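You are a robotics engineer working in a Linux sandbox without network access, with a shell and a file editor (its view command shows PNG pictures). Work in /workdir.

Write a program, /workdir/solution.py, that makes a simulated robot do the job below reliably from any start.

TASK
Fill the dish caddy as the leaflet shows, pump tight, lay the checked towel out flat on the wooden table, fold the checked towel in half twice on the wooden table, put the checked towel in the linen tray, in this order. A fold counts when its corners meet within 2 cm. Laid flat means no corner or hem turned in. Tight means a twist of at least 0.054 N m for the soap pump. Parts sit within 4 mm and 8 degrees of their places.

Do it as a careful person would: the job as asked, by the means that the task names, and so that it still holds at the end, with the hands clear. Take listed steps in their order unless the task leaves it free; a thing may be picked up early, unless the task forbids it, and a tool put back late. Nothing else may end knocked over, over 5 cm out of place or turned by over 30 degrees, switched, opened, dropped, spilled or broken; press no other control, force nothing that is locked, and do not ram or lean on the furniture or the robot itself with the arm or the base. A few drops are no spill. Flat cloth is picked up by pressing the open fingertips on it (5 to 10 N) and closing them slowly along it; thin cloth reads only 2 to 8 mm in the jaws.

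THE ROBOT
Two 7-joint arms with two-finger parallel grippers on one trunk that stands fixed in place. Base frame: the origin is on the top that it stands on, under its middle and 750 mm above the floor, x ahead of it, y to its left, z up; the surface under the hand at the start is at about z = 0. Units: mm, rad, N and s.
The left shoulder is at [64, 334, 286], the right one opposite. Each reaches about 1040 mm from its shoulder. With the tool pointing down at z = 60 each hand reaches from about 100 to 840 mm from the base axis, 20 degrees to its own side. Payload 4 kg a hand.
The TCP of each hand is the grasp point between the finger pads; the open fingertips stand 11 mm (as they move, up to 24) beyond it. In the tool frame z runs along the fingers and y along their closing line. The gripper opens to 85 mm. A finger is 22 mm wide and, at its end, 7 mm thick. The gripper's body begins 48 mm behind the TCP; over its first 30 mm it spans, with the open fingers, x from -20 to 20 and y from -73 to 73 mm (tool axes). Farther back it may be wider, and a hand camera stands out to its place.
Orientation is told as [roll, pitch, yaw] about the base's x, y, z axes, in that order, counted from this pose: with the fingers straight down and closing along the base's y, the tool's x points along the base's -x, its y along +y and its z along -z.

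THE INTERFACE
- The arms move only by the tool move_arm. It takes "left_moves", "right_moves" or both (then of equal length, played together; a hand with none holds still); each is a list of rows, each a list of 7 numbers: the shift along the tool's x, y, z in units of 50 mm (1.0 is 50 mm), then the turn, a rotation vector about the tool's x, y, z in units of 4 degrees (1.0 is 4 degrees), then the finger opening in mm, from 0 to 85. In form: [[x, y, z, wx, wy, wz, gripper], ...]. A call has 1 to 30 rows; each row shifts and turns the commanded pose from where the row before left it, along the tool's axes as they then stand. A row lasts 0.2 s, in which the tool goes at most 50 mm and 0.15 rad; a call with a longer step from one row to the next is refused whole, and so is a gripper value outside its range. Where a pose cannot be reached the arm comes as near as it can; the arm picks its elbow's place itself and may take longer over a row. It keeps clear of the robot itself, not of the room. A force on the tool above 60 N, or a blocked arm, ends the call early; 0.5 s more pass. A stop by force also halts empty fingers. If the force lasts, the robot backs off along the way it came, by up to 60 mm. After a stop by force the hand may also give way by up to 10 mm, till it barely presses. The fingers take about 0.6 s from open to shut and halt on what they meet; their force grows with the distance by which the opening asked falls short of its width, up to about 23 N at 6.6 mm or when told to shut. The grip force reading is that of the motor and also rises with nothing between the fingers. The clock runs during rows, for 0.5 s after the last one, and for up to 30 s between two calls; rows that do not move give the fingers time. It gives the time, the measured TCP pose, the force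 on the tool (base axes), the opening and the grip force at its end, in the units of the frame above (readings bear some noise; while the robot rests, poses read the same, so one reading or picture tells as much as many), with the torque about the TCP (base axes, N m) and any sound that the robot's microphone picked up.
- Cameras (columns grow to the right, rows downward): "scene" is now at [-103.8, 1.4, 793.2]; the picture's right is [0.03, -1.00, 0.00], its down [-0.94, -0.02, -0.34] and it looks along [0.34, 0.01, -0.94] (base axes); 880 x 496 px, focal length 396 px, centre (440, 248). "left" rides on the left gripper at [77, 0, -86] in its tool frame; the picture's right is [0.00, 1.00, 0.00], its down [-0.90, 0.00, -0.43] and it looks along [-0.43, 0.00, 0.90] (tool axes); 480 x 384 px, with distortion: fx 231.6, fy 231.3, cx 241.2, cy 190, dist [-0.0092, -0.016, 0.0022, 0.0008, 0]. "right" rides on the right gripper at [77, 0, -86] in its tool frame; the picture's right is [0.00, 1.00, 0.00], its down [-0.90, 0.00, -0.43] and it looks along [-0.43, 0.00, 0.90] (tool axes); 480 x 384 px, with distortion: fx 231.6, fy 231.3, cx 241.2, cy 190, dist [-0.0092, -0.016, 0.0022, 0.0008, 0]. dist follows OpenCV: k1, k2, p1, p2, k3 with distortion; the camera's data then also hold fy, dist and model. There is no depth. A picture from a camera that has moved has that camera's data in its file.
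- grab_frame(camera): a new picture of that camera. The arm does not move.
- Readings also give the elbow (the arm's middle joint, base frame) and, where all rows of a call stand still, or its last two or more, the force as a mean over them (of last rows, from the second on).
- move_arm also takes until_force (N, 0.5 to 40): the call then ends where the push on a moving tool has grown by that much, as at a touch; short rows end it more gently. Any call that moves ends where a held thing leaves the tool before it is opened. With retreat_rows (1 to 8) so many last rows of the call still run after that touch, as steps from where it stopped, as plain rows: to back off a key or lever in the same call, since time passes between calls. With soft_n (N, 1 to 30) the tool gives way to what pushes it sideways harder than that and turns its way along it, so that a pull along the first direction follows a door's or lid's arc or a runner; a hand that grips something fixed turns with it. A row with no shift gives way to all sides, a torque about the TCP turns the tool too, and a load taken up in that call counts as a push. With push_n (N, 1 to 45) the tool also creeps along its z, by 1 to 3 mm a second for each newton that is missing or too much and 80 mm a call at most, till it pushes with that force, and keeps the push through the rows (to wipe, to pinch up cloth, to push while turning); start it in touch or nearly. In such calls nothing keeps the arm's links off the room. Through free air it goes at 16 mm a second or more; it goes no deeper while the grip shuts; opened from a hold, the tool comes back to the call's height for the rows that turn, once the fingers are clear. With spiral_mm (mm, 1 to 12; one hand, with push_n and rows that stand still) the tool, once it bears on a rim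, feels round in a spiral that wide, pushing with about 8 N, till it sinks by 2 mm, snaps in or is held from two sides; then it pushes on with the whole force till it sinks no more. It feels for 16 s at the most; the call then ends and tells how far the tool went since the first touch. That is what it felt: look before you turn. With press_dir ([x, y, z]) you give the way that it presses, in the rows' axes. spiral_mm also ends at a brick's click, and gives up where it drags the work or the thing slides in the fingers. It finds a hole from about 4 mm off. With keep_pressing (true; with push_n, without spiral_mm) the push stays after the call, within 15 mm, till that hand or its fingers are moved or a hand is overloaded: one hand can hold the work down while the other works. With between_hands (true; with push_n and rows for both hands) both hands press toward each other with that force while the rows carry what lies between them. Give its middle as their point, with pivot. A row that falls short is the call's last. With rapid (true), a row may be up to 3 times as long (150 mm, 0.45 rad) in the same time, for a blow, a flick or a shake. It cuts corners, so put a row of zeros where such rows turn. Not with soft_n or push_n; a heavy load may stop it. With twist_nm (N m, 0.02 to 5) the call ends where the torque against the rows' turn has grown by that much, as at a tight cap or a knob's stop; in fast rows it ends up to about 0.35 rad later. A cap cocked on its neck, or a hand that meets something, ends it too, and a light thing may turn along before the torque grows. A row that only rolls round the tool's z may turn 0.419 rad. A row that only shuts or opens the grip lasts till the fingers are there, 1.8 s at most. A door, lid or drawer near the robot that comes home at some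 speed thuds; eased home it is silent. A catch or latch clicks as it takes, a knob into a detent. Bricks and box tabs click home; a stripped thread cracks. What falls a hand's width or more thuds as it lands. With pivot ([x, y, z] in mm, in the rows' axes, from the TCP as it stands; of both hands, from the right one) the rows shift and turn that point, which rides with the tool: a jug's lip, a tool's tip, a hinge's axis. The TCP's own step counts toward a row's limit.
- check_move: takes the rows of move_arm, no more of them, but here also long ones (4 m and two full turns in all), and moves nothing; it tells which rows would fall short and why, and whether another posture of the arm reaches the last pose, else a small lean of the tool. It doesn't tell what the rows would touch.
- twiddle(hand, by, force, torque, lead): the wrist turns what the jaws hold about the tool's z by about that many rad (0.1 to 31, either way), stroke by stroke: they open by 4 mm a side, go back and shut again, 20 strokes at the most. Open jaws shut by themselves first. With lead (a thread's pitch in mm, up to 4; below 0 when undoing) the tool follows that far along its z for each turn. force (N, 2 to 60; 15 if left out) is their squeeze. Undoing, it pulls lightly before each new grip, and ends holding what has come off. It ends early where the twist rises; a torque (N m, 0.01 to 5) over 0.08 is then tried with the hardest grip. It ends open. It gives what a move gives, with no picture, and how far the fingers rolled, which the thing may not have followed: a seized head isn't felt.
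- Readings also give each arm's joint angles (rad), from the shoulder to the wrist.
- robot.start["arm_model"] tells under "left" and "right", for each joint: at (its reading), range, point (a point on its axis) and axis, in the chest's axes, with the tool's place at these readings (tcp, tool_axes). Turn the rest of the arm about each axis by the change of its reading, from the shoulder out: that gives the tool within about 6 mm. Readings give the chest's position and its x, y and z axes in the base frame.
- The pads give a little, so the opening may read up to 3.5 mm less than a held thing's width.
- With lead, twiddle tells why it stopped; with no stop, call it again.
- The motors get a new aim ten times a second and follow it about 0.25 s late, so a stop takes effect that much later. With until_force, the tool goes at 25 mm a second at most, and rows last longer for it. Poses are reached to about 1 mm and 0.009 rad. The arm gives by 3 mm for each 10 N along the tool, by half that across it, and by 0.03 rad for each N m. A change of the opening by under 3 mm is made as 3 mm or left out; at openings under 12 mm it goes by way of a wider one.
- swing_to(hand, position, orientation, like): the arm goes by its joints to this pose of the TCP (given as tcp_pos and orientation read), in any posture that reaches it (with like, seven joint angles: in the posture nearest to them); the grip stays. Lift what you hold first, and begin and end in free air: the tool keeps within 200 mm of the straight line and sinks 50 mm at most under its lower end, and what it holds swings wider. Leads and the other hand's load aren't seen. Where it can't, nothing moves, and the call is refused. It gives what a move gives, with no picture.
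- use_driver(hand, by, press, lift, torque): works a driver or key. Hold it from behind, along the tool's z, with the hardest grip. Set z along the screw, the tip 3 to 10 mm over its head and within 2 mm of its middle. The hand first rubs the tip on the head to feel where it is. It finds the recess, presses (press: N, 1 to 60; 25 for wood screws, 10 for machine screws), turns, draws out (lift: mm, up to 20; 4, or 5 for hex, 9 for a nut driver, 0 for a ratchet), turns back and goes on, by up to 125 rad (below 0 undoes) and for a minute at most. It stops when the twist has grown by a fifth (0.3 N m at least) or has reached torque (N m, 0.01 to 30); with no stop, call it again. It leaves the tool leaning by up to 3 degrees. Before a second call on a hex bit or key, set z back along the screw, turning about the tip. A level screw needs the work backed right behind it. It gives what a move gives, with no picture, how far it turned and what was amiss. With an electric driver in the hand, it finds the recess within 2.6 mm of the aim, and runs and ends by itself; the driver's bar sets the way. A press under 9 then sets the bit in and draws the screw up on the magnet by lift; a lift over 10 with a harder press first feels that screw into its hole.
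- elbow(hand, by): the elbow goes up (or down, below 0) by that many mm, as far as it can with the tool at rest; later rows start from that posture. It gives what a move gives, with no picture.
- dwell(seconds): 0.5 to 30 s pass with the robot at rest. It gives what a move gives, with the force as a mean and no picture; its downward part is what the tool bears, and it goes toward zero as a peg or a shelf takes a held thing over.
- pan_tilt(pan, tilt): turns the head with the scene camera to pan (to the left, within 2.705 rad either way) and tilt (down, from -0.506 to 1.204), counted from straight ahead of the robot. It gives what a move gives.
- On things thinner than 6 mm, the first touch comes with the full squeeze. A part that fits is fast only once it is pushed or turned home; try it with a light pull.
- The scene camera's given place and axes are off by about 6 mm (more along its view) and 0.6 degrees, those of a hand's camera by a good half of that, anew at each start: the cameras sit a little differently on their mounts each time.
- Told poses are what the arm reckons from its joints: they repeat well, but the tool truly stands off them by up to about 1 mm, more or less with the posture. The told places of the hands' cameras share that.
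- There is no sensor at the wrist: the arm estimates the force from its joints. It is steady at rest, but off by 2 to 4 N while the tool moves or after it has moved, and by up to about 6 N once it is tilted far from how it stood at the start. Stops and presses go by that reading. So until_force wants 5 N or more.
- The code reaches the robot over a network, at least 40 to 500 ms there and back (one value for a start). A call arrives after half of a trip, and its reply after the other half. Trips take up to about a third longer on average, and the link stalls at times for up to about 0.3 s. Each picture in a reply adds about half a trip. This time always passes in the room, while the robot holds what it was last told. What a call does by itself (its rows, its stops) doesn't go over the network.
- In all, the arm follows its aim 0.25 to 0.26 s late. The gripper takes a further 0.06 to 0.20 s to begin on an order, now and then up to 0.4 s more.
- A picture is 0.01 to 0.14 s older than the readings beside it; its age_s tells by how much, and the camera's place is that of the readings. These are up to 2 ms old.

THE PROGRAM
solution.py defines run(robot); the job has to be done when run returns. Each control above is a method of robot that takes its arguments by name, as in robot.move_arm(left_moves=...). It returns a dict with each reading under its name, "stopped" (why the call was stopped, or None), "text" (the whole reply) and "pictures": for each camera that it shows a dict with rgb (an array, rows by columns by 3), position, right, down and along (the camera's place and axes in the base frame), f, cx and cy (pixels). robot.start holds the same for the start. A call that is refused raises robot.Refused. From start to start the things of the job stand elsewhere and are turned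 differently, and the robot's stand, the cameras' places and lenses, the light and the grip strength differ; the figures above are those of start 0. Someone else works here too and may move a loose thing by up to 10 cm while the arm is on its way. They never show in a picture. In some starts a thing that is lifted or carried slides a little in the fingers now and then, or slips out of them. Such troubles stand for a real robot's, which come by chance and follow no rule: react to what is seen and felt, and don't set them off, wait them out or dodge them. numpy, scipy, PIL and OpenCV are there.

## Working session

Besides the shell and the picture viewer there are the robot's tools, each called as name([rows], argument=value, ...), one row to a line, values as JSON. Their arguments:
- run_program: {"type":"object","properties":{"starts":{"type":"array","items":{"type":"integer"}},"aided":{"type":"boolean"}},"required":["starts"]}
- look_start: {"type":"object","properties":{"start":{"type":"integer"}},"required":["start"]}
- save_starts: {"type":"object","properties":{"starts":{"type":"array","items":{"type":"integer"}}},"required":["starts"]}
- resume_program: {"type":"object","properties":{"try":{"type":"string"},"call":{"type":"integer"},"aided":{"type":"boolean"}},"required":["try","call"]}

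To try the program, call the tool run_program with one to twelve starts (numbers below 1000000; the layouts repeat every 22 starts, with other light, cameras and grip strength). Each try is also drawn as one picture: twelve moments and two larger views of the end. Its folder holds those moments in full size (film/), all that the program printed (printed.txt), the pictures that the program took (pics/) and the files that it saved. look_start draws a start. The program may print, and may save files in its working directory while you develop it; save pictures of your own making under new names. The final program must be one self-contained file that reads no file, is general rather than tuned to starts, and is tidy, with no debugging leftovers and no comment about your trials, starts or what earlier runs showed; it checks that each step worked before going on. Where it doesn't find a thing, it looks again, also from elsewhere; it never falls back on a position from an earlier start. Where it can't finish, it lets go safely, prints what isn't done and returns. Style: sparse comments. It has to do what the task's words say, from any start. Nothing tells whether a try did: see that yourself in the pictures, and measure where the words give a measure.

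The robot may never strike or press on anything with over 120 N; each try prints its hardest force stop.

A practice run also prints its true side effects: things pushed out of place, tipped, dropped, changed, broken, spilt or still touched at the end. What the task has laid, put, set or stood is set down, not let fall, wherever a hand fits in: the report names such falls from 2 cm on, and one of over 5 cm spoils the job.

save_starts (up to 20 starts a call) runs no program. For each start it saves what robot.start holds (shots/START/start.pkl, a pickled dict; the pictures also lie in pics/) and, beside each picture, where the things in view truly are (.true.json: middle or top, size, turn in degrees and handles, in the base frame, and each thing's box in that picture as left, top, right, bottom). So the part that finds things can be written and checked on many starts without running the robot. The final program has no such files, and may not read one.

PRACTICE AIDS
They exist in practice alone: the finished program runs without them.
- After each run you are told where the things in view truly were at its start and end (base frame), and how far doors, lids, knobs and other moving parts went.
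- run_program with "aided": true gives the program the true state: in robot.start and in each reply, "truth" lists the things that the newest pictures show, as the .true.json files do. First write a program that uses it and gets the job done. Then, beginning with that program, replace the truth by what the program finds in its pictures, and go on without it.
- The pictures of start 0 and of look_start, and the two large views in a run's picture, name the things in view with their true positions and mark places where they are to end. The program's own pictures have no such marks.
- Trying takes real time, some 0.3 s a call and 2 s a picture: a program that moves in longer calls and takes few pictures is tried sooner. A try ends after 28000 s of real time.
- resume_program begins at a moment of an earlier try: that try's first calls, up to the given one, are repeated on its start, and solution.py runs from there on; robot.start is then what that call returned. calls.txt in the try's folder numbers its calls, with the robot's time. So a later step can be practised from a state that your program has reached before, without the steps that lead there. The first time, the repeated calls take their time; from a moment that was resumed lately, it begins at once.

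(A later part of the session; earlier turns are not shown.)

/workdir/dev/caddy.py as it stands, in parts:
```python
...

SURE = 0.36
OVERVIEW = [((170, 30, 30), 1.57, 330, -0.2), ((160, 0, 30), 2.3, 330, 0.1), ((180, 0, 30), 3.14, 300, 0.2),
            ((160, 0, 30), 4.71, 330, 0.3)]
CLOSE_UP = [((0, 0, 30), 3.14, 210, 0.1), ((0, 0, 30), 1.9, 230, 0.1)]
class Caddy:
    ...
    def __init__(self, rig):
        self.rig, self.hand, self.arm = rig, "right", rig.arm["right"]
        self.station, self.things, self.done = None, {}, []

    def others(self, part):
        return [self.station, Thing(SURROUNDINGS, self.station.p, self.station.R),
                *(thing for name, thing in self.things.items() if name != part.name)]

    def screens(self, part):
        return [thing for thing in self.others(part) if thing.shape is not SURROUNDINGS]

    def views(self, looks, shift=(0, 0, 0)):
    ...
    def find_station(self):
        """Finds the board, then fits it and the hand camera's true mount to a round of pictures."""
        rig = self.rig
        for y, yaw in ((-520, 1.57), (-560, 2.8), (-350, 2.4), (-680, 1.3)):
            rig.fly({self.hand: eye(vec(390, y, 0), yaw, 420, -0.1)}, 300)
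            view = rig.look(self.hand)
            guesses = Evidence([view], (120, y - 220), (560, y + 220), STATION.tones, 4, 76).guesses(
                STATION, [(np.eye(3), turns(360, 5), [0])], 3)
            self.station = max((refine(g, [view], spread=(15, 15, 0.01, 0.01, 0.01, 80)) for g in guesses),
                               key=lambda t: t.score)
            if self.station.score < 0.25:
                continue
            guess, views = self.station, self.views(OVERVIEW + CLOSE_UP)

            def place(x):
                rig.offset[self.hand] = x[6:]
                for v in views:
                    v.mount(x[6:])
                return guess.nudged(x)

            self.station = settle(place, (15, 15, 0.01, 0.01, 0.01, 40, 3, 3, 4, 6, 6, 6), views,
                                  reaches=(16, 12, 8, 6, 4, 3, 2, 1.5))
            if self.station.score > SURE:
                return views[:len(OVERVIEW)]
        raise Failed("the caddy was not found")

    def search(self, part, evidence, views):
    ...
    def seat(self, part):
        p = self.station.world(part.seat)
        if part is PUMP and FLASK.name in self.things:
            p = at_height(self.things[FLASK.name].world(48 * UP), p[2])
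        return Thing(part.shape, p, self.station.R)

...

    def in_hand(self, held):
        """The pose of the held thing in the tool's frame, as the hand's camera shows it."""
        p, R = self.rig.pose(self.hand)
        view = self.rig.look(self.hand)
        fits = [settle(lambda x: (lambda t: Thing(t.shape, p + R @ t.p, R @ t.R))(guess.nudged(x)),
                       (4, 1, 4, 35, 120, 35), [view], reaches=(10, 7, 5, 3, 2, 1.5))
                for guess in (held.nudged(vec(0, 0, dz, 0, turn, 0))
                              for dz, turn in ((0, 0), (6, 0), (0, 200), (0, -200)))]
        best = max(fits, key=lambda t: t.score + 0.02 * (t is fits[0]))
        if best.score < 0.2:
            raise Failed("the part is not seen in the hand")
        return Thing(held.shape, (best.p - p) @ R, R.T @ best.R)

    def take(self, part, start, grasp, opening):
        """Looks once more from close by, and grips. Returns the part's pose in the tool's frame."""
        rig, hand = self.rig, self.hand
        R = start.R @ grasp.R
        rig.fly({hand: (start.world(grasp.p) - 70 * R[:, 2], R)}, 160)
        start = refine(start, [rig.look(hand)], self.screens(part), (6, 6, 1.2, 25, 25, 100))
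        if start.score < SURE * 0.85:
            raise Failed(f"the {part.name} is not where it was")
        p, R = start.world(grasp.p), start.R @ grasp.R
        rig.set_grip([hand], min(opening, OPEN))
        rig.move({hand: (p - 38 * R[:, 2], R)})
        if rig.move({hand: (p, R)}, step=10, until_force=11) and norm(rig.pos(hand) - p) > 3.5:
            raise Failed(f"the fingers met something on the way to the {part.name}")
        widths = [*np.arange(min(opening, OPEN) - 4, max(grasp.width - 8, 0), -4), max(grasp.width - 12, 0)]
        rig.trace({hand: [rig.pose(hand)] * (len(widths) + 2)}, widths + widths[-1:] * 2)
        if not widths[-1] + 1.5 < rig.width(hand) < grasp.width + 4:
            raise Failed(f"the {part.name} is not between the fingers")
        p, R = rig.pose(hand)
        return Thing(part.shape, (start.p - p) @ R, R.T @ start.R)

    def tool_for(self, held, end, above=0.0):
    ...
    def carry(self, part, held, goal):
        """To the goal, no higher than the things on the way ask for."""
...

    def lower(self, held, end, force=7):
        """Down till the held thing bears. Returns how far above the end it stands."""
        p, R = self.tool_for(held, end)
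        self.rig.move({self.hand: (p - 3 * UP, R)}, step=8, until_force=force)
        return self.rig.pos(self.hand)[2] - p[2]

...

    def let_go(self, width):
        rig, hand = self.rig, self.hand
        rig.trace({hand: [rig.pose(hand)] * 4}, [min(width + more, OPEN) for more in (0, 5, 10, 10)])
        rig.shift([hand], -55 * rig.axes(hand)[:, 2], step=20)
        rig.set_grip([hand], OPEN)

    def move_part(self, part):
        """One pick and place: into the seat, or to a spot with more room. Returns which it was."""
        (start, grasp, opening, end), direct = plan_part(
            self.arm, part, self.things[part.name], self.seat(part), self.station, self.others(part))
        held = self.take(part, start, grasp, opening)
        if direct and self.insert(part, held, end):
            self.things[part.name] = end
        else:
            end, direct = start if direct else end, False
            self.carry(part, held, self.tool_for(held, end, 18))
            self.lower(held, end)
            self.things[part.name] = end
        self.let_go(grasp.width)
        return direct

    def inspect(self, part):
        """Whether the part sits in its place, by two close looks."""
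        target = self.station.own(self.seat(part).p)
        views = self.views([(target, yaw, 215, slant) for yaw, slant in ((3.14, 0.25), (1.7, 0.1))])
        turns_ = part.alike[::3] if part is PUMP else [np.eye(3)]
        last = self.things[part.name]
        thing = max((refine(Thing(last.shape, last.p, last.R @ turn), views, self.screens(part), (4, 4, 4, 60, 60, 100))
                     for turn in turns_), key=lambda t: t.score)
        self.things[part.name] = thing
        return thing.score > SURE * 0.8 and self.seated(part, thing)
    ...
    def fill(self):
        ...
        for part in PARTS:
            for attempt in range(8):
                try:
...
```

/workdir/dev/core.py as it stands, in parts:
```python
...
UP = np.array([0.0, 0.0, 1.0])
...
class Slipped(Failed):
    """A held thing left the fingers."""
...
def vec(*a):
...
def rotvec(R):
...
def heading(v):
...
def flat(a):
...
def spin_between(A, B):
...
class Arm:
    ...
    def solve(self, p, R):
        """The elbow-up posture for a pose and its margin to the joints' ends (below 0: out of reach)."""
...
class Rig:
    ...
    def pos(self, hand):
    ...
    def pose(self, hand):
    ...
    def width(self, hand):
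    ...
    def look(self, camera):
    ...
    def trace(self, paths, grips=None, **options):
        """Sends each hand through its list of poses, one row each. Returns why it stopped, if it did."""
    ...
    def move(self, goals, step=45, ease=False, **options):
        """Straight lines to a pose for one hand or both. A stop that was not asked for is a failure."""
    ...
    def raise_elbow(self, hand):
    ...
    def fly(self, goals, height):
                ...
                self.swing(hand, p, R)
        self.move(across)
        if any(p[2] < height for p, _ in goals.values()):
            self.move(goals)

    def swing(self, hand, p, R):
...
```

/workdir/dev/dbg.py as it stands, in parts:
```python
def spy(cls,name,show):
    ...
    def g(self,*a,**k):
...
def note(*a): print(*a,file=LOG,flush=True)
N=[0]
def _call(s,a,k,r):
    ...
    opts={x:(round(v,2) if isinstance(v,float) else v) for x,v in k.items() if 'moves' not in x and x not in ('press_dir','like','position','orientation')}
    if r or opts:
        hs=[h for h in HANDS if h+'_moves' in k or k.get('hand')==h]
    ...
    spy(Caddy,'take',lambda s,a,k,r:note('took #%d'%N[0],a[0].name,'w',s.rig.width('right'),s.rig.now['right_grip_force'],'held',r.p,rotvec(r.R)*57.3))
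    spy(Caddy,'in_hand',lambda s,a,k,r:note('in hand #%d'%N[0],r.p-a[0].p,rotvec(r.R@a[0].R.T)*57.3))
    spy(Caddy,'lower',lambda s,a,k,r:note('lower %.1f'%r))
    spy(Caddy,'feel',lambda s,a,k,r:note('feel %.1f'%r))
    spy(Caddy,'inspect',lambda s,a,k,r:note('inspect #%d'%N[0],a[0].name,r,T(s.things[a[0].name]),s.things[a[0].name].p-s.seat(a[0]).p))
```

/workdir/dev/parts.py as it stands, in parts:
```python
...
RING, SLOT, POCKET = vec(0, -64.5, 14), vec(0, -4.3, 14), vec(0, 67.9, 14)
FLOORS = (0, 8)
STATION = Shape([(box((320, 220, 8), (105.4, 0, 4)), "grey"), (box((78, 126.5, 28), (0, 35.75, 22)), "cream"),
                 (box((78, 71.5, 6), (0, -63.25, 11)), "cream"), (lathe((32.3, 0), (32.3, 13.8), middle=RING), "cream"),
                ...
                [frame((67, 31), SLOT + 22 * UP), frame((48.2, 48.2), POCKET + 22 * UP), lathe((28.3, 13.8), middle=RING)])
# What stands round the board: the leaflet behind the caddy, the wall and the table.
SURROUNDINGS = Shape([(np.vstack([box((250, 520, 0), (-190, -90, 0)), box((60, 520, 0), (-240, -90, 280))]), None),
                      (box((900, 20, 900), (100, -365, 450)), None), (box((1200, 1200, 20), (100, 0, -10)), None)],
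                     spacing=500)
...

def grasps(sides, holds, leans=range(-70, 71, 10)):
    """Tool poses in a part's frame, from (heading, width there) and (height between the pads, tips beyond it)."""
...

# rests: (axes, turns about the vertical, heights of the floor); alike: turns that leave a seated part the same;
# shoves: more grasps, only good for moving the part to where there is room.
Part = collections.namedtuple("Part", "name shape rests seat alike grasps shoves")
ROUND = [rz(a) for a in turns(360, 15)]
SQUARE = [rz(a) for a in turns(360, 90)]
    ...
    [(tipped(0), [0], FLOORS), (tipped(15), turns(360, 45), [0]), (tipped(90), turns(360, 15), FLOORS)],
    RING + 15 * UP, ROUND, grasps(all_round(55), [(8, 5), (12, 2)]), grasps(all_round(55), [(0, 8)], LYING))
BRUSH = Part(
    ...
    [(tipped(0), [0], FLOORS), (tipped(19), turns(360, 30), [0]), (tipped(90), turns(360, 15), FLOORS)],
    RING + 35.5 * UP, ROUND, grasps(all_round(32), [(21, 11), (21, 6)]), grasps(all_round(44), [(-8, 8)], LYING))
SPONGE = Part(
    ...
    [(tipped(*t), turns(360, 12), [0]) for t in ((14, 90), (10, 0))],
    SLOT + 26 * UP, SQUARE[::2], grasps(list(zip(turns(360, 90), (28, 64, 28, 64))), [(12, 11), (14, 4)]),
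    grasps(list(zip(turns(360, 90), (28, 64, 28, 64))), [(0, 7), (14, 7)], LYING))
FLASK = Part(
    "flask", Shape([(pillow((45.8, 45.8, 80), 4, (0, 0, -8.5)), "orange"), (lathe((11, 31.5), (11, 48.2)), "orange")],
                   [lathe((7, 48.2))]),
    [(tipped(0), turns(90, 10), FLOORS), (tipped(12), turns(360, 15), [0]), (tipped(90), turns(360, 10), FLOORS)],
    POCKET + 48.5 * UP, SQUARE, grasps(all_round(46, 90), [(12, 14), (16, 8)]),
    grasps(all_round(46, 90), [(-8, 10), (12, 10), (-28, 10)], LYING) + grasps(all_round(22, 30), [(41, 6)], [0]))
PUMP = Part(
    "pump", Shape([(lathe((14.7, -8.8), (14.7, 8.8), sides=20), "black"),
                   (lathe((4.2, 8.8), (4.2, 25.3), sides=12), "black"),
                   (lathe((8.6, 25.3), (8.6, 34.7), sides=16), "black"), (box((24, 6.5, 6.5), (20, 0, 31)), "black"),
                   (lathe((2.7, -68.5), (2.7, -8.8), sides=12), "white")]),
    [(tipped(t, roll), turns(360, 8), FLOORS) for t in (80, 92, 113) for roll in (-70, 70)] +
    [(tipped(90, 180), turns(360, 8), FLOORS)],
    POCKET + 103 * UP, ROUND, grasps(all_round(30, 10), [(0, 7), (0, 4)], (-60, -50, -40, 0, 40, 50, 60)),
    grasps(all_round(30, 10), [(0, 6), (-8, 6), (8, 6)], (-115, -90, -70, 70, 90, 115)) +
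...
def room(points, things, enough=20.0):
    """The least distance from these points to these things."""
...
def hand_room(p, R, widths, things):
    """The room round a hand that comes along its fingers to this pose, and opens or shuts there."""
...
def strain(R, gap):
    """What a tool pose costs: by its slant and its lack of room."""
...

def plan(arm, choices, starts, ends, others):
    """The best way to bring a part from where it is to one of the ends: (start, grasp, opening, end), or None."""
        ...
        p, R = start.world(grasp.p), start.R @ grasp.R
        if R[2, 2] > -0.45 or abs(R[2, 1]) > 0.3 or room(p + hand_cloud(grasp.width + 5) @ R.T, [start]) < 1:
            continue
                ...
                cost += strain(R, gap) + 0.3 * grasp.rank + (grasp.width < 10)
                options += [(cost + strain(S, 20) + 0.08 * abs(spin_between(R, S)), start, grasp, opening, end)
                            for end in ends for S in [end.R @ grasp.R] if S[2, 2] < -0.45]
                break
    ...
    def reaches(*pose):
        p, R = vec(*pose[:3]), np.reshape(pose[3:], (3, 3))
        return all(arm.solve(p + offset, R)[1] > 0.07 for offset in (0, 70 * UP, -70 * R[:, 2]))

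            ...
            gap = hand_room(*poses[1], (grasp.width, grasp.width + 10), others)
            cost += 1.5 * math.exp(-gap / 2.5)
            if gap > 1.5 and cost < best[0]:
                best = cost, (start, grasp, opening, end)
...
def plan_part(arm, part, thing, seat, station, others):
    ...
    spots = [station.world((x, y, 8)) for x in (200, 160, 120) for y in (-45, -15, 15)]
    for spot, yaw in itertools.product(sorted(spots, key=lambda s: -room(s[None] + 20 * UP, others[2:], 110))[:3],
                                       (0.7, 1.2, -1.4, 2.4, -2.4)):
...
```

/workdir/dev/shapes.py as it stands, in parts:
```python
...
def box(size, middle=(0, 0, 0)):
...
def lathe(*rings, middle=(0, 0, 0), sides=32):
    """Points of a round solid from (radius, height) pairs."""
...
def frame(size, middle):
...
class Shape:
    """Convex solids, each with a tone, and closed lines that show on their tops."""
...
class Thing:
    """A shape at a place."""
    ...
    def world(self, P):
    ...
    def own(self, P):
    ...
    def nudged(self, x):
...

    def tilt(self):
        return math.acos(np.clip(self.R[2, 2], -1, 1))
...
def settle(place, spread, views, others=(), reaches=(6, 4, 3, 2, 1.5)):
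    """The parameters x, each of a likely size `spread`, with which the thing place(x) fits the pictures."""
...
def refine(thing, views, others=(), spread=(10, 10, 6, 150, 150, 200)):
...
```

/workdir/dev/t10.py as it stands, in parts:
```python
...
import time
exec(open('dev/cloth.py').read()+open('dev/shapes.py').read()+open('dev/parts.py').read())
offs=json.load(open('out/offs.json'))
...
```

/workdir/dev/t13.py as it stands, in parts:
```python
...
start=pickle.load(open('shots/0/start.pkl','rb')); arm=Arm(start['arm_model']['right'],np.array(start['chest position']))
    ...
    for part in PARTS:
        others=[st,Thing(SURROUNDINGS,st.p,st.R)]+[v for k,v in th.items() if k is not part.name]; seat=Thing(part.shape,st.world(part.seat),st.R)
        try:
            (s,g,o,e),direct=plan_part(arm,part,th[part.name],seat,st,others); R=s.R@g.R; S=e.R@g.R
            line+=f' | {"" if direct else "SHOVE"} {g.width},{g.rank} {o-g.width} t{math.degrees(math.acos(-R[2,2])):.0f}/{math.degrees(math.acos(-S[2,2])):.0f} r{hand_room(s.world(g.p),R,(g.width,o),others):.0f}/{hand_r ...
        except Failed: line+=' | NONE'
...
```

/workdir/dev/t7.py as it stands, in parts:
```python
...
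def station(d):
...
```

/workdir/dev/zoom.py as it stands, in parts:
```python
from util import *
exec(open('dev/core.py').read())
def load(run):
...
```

View /workdir/out/a.png

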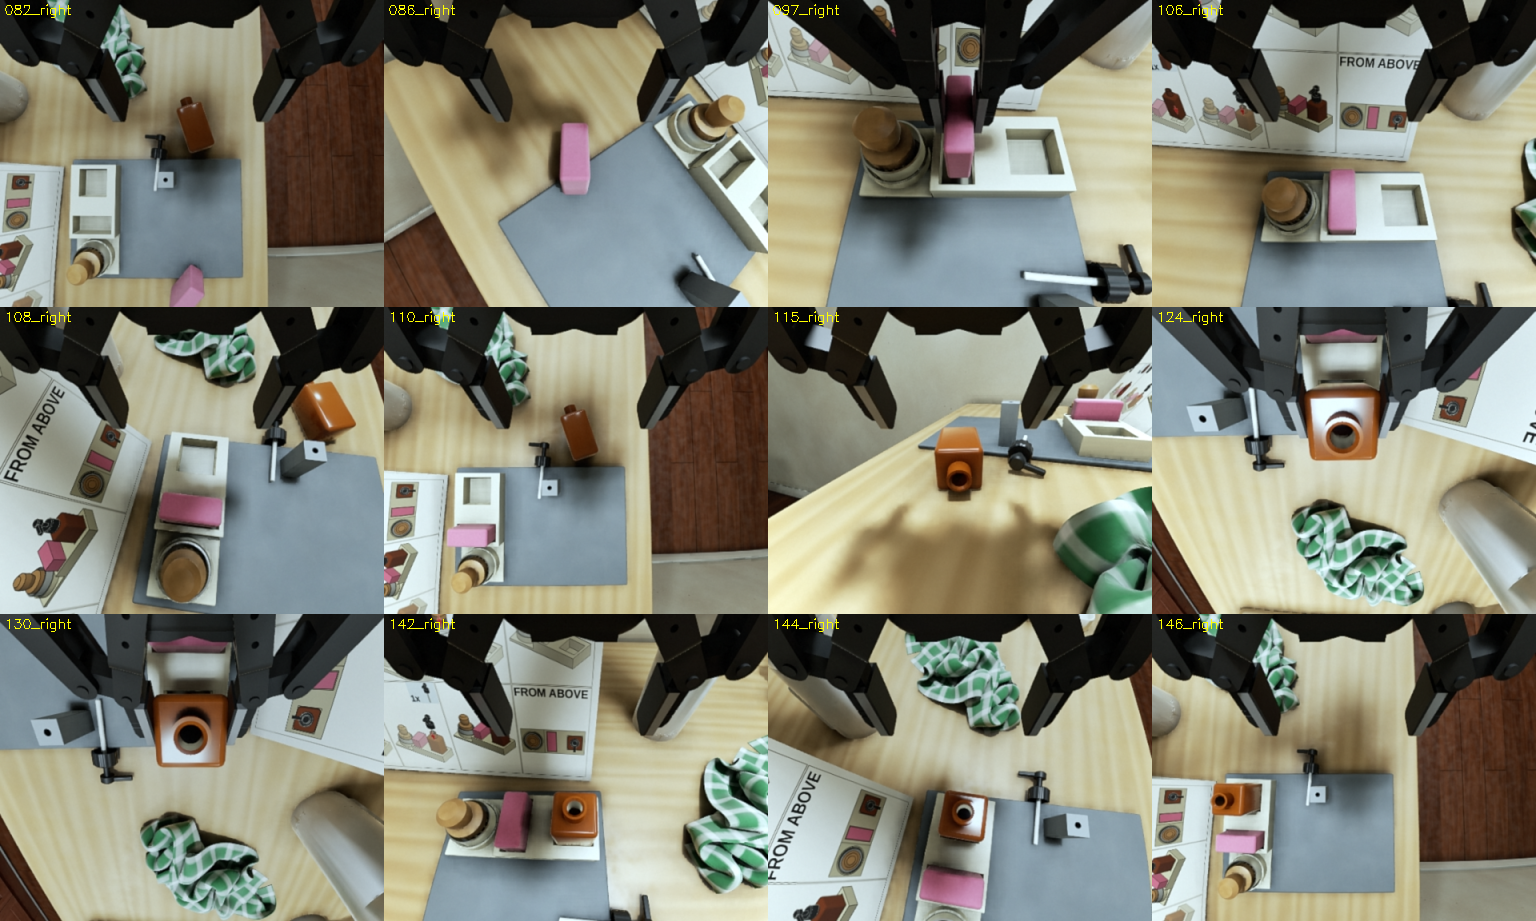

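View /workdir/runs/018_start19/film.png

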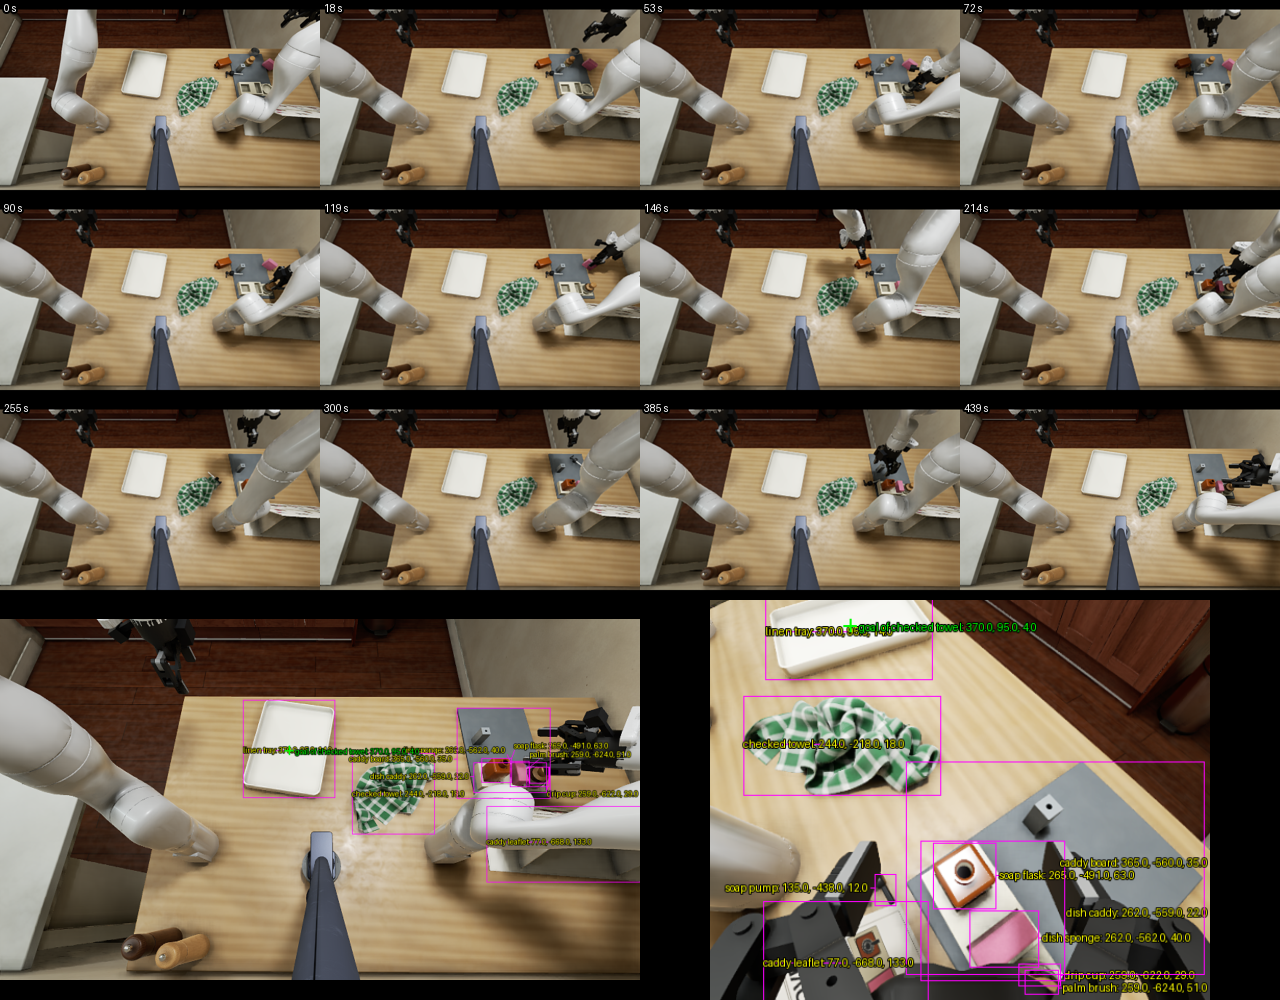

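```bash
cd /workdir; python3 - <<'E'
s=open('dev/parts.py').read()
a=s.index('STATION = '); b=s.index('# What stands round')
s=s[:a]+'''BOARD_SOLIDS = [(box((320, 220, 8), (105.4, 0, 4)), "grey"), (box((24, 24, 62), (130, 75, 39)), "grey")]
CADDY_SOLIDS = [(box((78, 126.5, 28), (0, 35.75, 22)), "cream"), (box((78, 71.5, 6), (0, -63.25, 11)), "cream"),
                (lathe((32.3, 0), (32.3, 13.8), middle=RING), "cream")]
OPENINGS = [frame((67, 31), SLOT + 22 * UP), frame((48.2, 48.2), POCKET + 22 * UP), lathe((28.3, 13.8), middle=RING)]
BOARD, CADDY, STATION = Shape(BOARD_SOLIDS), Shape(CADDY_SOLIDS, OPENINGS), Shape(BOARD_SOLIDS + CADDY_SOLIDS, OPENINGS)
'''+s[b:]
s=s.replace('''# rests: (axes, turns about the vertical, heights of the floor); alike: turns that leave a seated part the same;
# shoves: more grasps, only good for moving the part to where there is room.
Part = collections.namedtuple("Part", "name shape rests seat alike grasps shoves")''','''# rests: (axes, turns about the vertical, heights of the floor); rims: how far above its seat it may catch;
# alike: turns that leave a seated part the same; shoves: more grasps, for moving it to where there is room.
Part = collections.namedtuple("Part", "name shape rests seat rims alike grasps shoves")''')
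s=s.replace("RING + 15 * UP, ROUND","RING + 15 * UP, [14], ROUND").replace("RING + 35.5 * UP, ROUND","RING + 37 * UP, [26], ROUND")
s=s.replace("SLOT + 26 * UP, SQUARE","SLOT + 26 * UP, [22], SQUARE").replace("POCKET + 48.5 * UP, SQUARE","POCKET + 48.5 * UP, [22], SQUARE").replace("POCKET + 103 * UP, ROUND","POCKET + 100 * UP, [65, 6], ROUND")
s=s.replace("(-60, -50, -40, 0, 40, 50, 60)","(0, 20, 30, 40, 50, 60)")
s=s.replace("leans=range(-70, 71, 10)","leans=range(-60, 61, 10)")
s=s.replace("if R[2, 2] > -0.45 or abs","if R[2, 2] > -0.4 or abs")
s=s.replace('''                options += [(cost + strain(S, 20) + 0.08 * abs(spin_between(R, S)), start, grasp, opening, end)
                            for end in ends for S in [end.R @ grasp.R] if S[2, 2] < -0.45]''','''                options += [(cost + strain(S, 20) + 0.08 * abs(spin_between(R, S)) + 4 * max(S[2, 0], 0),
                             start, grasp, opening, end)
                            for end in ends for S in [end.R @ grasp.R] if S[2, 2] < -0.45 and S[2, 0] < 0.45]''')
s=s.replace('''        return all(arm.solve(p + offset, R)[1] > 0.07 for offset in (0, 70 * UP, -70 * R[:, 2]))''','''        return all(arm.solve(p + offset, R)[1] > 0.07 for offset in (0, 70 * UP, -70 * R[:, 2]))''')
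s=s.replace('''            cost += 1.5 * math.exp(-gap / 2.5)
''','''            cost += 1.5 * math.exp(-gap / 2.5) + sum(awkward(arm, *pose) for pose in poses)
''')
s=s.replace('''def plan(arm''','''def awkward(arm, p, R):
    """A cost for leaning the hand so that the wrist comes round the shoulder, where the elbow sinks."""
    return 3 * max(R[:, 2] @ flat(heading(p - arm.point[0])), 0) + 2 * max(R[1, 2], 0) * (p[0] < 330)


def plan(arm''')
s=s.replace("others[2:]","others[3:]")
open('dev/parts.py','w').write(s)

s=open('dev/caddy.py').read()
s=s.replace('''        self.station, self.things, self.done = None, {}, []
''','''        self.station, self.caddy, self.things, self.done = None, None, {}, []
''')
s=s.replace('''        return [self.station, Thing(SURROUNDINGS, self.station.p, self.station.R),
                *(thing''','''        return [*(Thing(shape, self.station.p, self.station.R) for shape in (SURROUNDINGS, BOARD)), self.caddy,
                *(thing''')
s=s.replace('''        return [thing for thing in self.others(part) if thing.shape is not SURROUNDINGS]
''','''        return self.others(part)[1:]

    def track_caddy(self, views, spread, extra=()):
        screens = [self.things[name] for name in self.things if name in self.done] + list(extra)
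        caddy = refine(self.caddy, views, screens, (spread, spread, 0.01, 0.01, 0.01, 10 * spread))
        if caddy.score > SURE * 0.8:
            self.caddy = caddy
''')
s=s.replace('''            guess, views = self.station, self.views(OVERVIEW + CLOSE_UP)
''','''            self.caddy = Thing(CADDY, self.station.p, self.station.R)
            guess, views = self.station, self.views(OVERVIEW + CLOSE_UP)
''')
s=s.replace('''            if self.station.score > SURE:
''','''            if self.station.score > SURE:
                self.caddy = Thing(CADDY, self.station.p, self.station.R)
                self.track_caddy(views, 3)
''')
s=s.replace("p = self.station.world(part.seat)","p = self.caddy.world(part.seat)").replace("return Thing(part.shape, p, self.station.R)","return Thing(part.shape, p, self.caddy.R)")
a=s.index("    def in_hand"); b=s.index("    def take(")
s=s[:a]+'''    def align(self, part, held):
        """One picture shows both the held part and its seat. Returns the part's pose in the tool's frame."""
        rig = self.rig
        if rig.width(self.hand) < rig.grip[self.hand] + 1:
            raise Slipped(f"the {part.name} has left the fingers")
        tool, view = Thing(None, *rig.pose(self.hand)), rig.look(self.hand)
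        fits = [settle(lambda x: guess.nudged(x).on(tool), (3, 0.7, 3, 25, 100, 25), [view], self.screens(part),
                       (8, 6, 4, 3, 2, 1.5))
                for guess in (held.nudged(np.r_[-sag * UP @ tool.R, 0, turn, 0])
                              for sag, turn in ((0, 0), (6, 0), (12, 0), (0, 200), (0, -200), (0, 450), (0, -450)))]
        best = max(fits, key=lambda t: t.score + 0.03 * (t is fits[0]))
        if best.score < 0.15:
            return held
        if part is PUMP:
            self.things[FLASK.name] = refine(self.things[FLASK.name], [view], [self.caddy, best], (1, 1, 0.3, 3, 3, 10))
        else:
            self.track_caddy([view], 0.8, [best])
        return best.within(tool)

'''+s[b:]
s=s.replace('''        p, R = rig.pose(hand)
        return Thing(part.shape, (start.p - p) @ R, R.T @ start.R)
''','''        held = start.within(Thing(None, *rig.pose(hand)))
        return held.nudged(vec(0, -held.world(grasp.p @ UP * UP)[1], 0, 0, 0, 0))
''')
a=s.index("    def lower"); b=s.index("    def let_go")
s=s[:a]+'''    def lower(self, held, end, to=-3, rims=()):
        """Straight down, gently where it may touch. Returns how far above the end the held thing stopped."""
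        p, R = self.tool_for(held, end)
        heights = [self.rig.pos(self.hand)[2] - p[2]]
        while heights[-1] > to:
            slow = any(-3 < heights[-1] - rim < 8 for rim in (0, *rims))
            heights.append(max(heights[-1] - (2 if slow else 5), to))
        self.rig.trace({self.hand: [(p + h * UP, R) for h in heights]}, until_force=6)
        return self.rig.pos(self.hand)[2] - p[2]

    def insert(self, part, held, turn):
        """Past each rim in turn: by eye at first, then by small steps to all sides."""
        def end(aside=(0, 0, 0)):
            seat = self.seat(part)
            return Thing(part.shape, seat.p + aside, seat.R @ turn)

        rig, hand = self.rig, self.hand
        self.carry(part, held, self.tool_for(held, end(), part.rims[0] + 16))
        held = self.align(part, held)
        for rim, to in zip(part.rims, [r + 6 for r in part.rims[1:]] + [-3]):
            steps = [0 * UP] * 2 + [r * flat(a) for r, n in ((1.3, 6), (2.5, 10)) for a in np.arange(n) * 2 * math.pi / n]
            for attempt, aside in enumerate(steps):
                if attempt < 2 or attempt % 4 == 0:
                    rig.move({hand: self.tool_for(held, end(), rim + 4)}, step=12)
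                    held = self.align(part, held)
                rig.move({hand: self.tool_for(held, end(aside), rim + 3)}, step=12)
                if self.lower(held, end(aside), to, [rim]) < max(to, 0) + 3.5:
                    break
            else:
                return held, False
        return held, True

'''+s[b:]
a=s.index("        held = self.take(part, start, grasp, opening)"); b=s.index("    def inspect")
s=s[:a]+'''        held, placed = self.take(part, start, grasp, opening), False
        try:
            if direct:
                held, placed = self.insert(part, held, self.seat(part).R.T @ end.R)
        except Slipped:
            raise
        except Failed as why:
            print(f"{part.name}: {why}")
        if not placed:
            end = start if direct else end
            self.carry(part, held, self.tool_for(held, end, 18))
            self.lower(held, end, -8)
        self.things[part.name] = held.on(Thing(None, *self.rig.pose(self.hand)))
        self.let_go(grasp.width)
        return placed

'''+s[b:]
s=s.replace('''        turns_ = part.alike''','''        self.track_caddy(views, 5, [self.things[part.name]])
        turns_ = part.alike''')
s=s.replace("for attempt in range(8):","for attempt in range(TRIES):").replace("SURE = 0.36","SURE = 0.36\nTRIES = 8")
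open('dev/caddy.py','w').write(s)

s=open('dev/shapes.py').read()
s=s.replace('''    def tilt(self):''','''    def on(self, frame):
        return Thing(self.shape, frame.world(self.p), frame.R @ self.R)

    def within(self, frame):
        return Thing(self.shape, frame.own(self.p), frame.R.T @ self.R)

    def tilt(self):''')
open('dev/shapes.py','w').write(s)

s=open('dev/core.py').read()
s=s.replace('''        self.move(across)
''','''        self.move(across)
        for hand in goals:
            self.raise_elbow(hand)
''')
open('dev/core.py','w').write(s)

s=open('dev/dbg.py').read()
s=s.replace("""    spy(Caddy,'in_hand',lambda s,a,k,r:note('in hand #%d'%N[0],r.p-a[0].p,rotvec(r.R@a[0].R.T)*57.3))
""","""    spy(Caddy,'align',lambda s,a,k,r:note('align #%d'%N[0],r.p-a[1].p,rotvec(r.R@a[1].R.T)*57.3,'seat',s.seat(a[0]).p,'el',s.rig.now['right_elbow'][2],'UNSEEN'*(r is a[1])))
""").replace("""    spy(Caddy,'feel',lambda s,a,k,r:note('feel %.1f'%r))
""","").replace("note('lower %.1f'%r)","note('lower %.1f'%r,s.rig.pos('right'))")
s=s.replace("    if r or opts:","    if (r or opts) and not ('until_force' in k and (not r or 'as was asked' in r)) and not (a[0]=='elbow' and k['by']<80):")
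open('dev/dbg.py','w').write(s)
s=open('dev/t13.py').read()
s=s.replace("others=[st,Thing(SURROUNDINGS,st.p,st.R)]","others=[Thing(q,st.p,st.R) for q in (SURROUNDINGS,BOARD,CADDY)]").replace("r{hand_room","h{math.degrees(heading(-S[:,2])):.0f} r{hand_room").replace(" r{hand_room(s.world(g.p),R,(g.width,o),others):.0f}/{hand_room(e.world(g.p),S,(g.width,g.width+10),others):.0f}","")
open('dev/t13.py','w').write(s)
E
export OMP_NUM_THREADS=1 OPENBLAS_NUM_THREADS=1; python3 dev/t13.py 'range(0,11)' > out/1.txt & python3 dev/t13.py 'range(11,22)' > out/2.txt; wait; cat out/1.txt out/2.txt | cut -d'|' -f1,3-
```

```text
0 |  32,0 18 t0/0 h8 |  64,0 18 t13/0 h8 |  46,0 18 t1/0 h8 | SHOVE 5,0 18 t10/10 h-50 5
1 |  32,0 18 t1/0 h-43 |  28,0 18 t1/0 h-43 |  46,0 18 t13/0 h-43 |  30,1 18 t40/50 h50 5
2 |  32,0 18 t6/10 h-180 |  28,0 18 t1/0 h-35 |  46,0 18 t0/0 h-35 |  30,1 18 t40/50 h50 4
3 |  32,0 18 t0/0 h-9 |  64,0 18 t1/0 h-9 |  46,0 18 t0/0 h-9 | SHOVE 5,2 18 t1/0 h130 4
4 |  32,0 18 t21/0 h16 |  28,0 18 t2/0 h16 |  46,0 18 t0/0 h16 | SHOVE 5,0 18 t0/0 h-50 4
5 |  32,0 18 t17/0 h15 |  28,0 18 t2/0 h15 |  46,0 18 t0/0 h15 |  30,1 18 t34/50 h40 4
6 |  32,0 18 t1/0 h-25 |  28,0 18 t1/0 h-25 |  46,1 18 t48/40 h-0 | SHOVE 30,0 18 t9/8 h130 4
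7 |  32,0 18 t1/0 h-28 |  64,0 18 t1/0 h-28 |  46,0 18 t0/0 h-28 |  30,1 18 t54/60 h20 4
8 |  32,0 18 t0/0 h63 |  28,0 18 t1/0 h63 |  46,0 18 t1/0 h63 | SHOVE 5,3 18 t25/25 h-137 5
9 |  32,0 18 t0/0 h-48 |  64,1 18 t53/40 h-90 |  46,0 18 t0/0 h-48 |  30,1 18 t41/50 h5 3
10 |  32,0 18 t16/0 h-3 |  28,0 18 t2/0 h-3 |  46,0 18 t1/0 h-3 | SHOVE 5,0 9 t2/2 h-50 4
11 |  32,0 18 t0/0 h-10 |  28,0 18 t0/0 h-10 |  46,0 18 t10/10 h-0 | SHOVE 30,2 18 t12/12 h-50 6
12 |  32,0 18 t1/0 h13 |  28,0 18 t11/0 h13 |  46,0 18 t1/0 h13 |  30,1 18 t41/50 h5 5
13 |  32,0 18 t50/40 h-0 |  64,1 18 t58/30 h-90 |  46,0 18 t0/0 h-14 | SHOVE 30,0 9 t12/12 h-50 4
14 |  32,0 18 t20/0 h-17 |  28,0 18 t1/0 h-17 |  46,0 18 t0/0 h-17 | SHOVE 30,2 18 t1/1 h-50 4
15 |  32,0 18 t0/0 h-15 |  28,0 18 t1/0 h-15 |  46,0 18 t0/0 h-15 |  30,0 9 t42/50 h10 4
16 |  32,0 18 t16/0 h-40 |  64,0 18 t1/0 h-40 |  46,0 18 t10/10 h-90 | SHOVE 30,0 18 t11/10 h130 4
17 |  32,0 18 t1/0 h-33 |  64,0 18 t1/0 h-33 |  46,0 18 t1/0 h-33 |  30,1 18 t40/50 h50 4
18 |  32,0 18 t16/0 h-34 |  28,0 18 t1/0 h-34 |  46,0 18 t0/0 h-34 | SHOVE 30,0 18 t0/0 h130 4
19 |  32,0 18 t1/0 h-19 |  28,0 18 t13/0 h-19 |  46,1 18 t49/40 h-0 |  30,1 18 t40/50 h5 3
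20 |  32,0 18 t0/0 h-18 |  28,0 18 t2/0 h-18 |  46,0 18 t0/0 h-18 | SHOVE 30,0 18 t12/12 h-50 4
21 |  32,0 18 t1/0 h-31 | SHOVE 64,0 18 t4/3 h-50 |  46,0 18 t0/0 h-31 |  30,1 18 t31/60 h50 4
```

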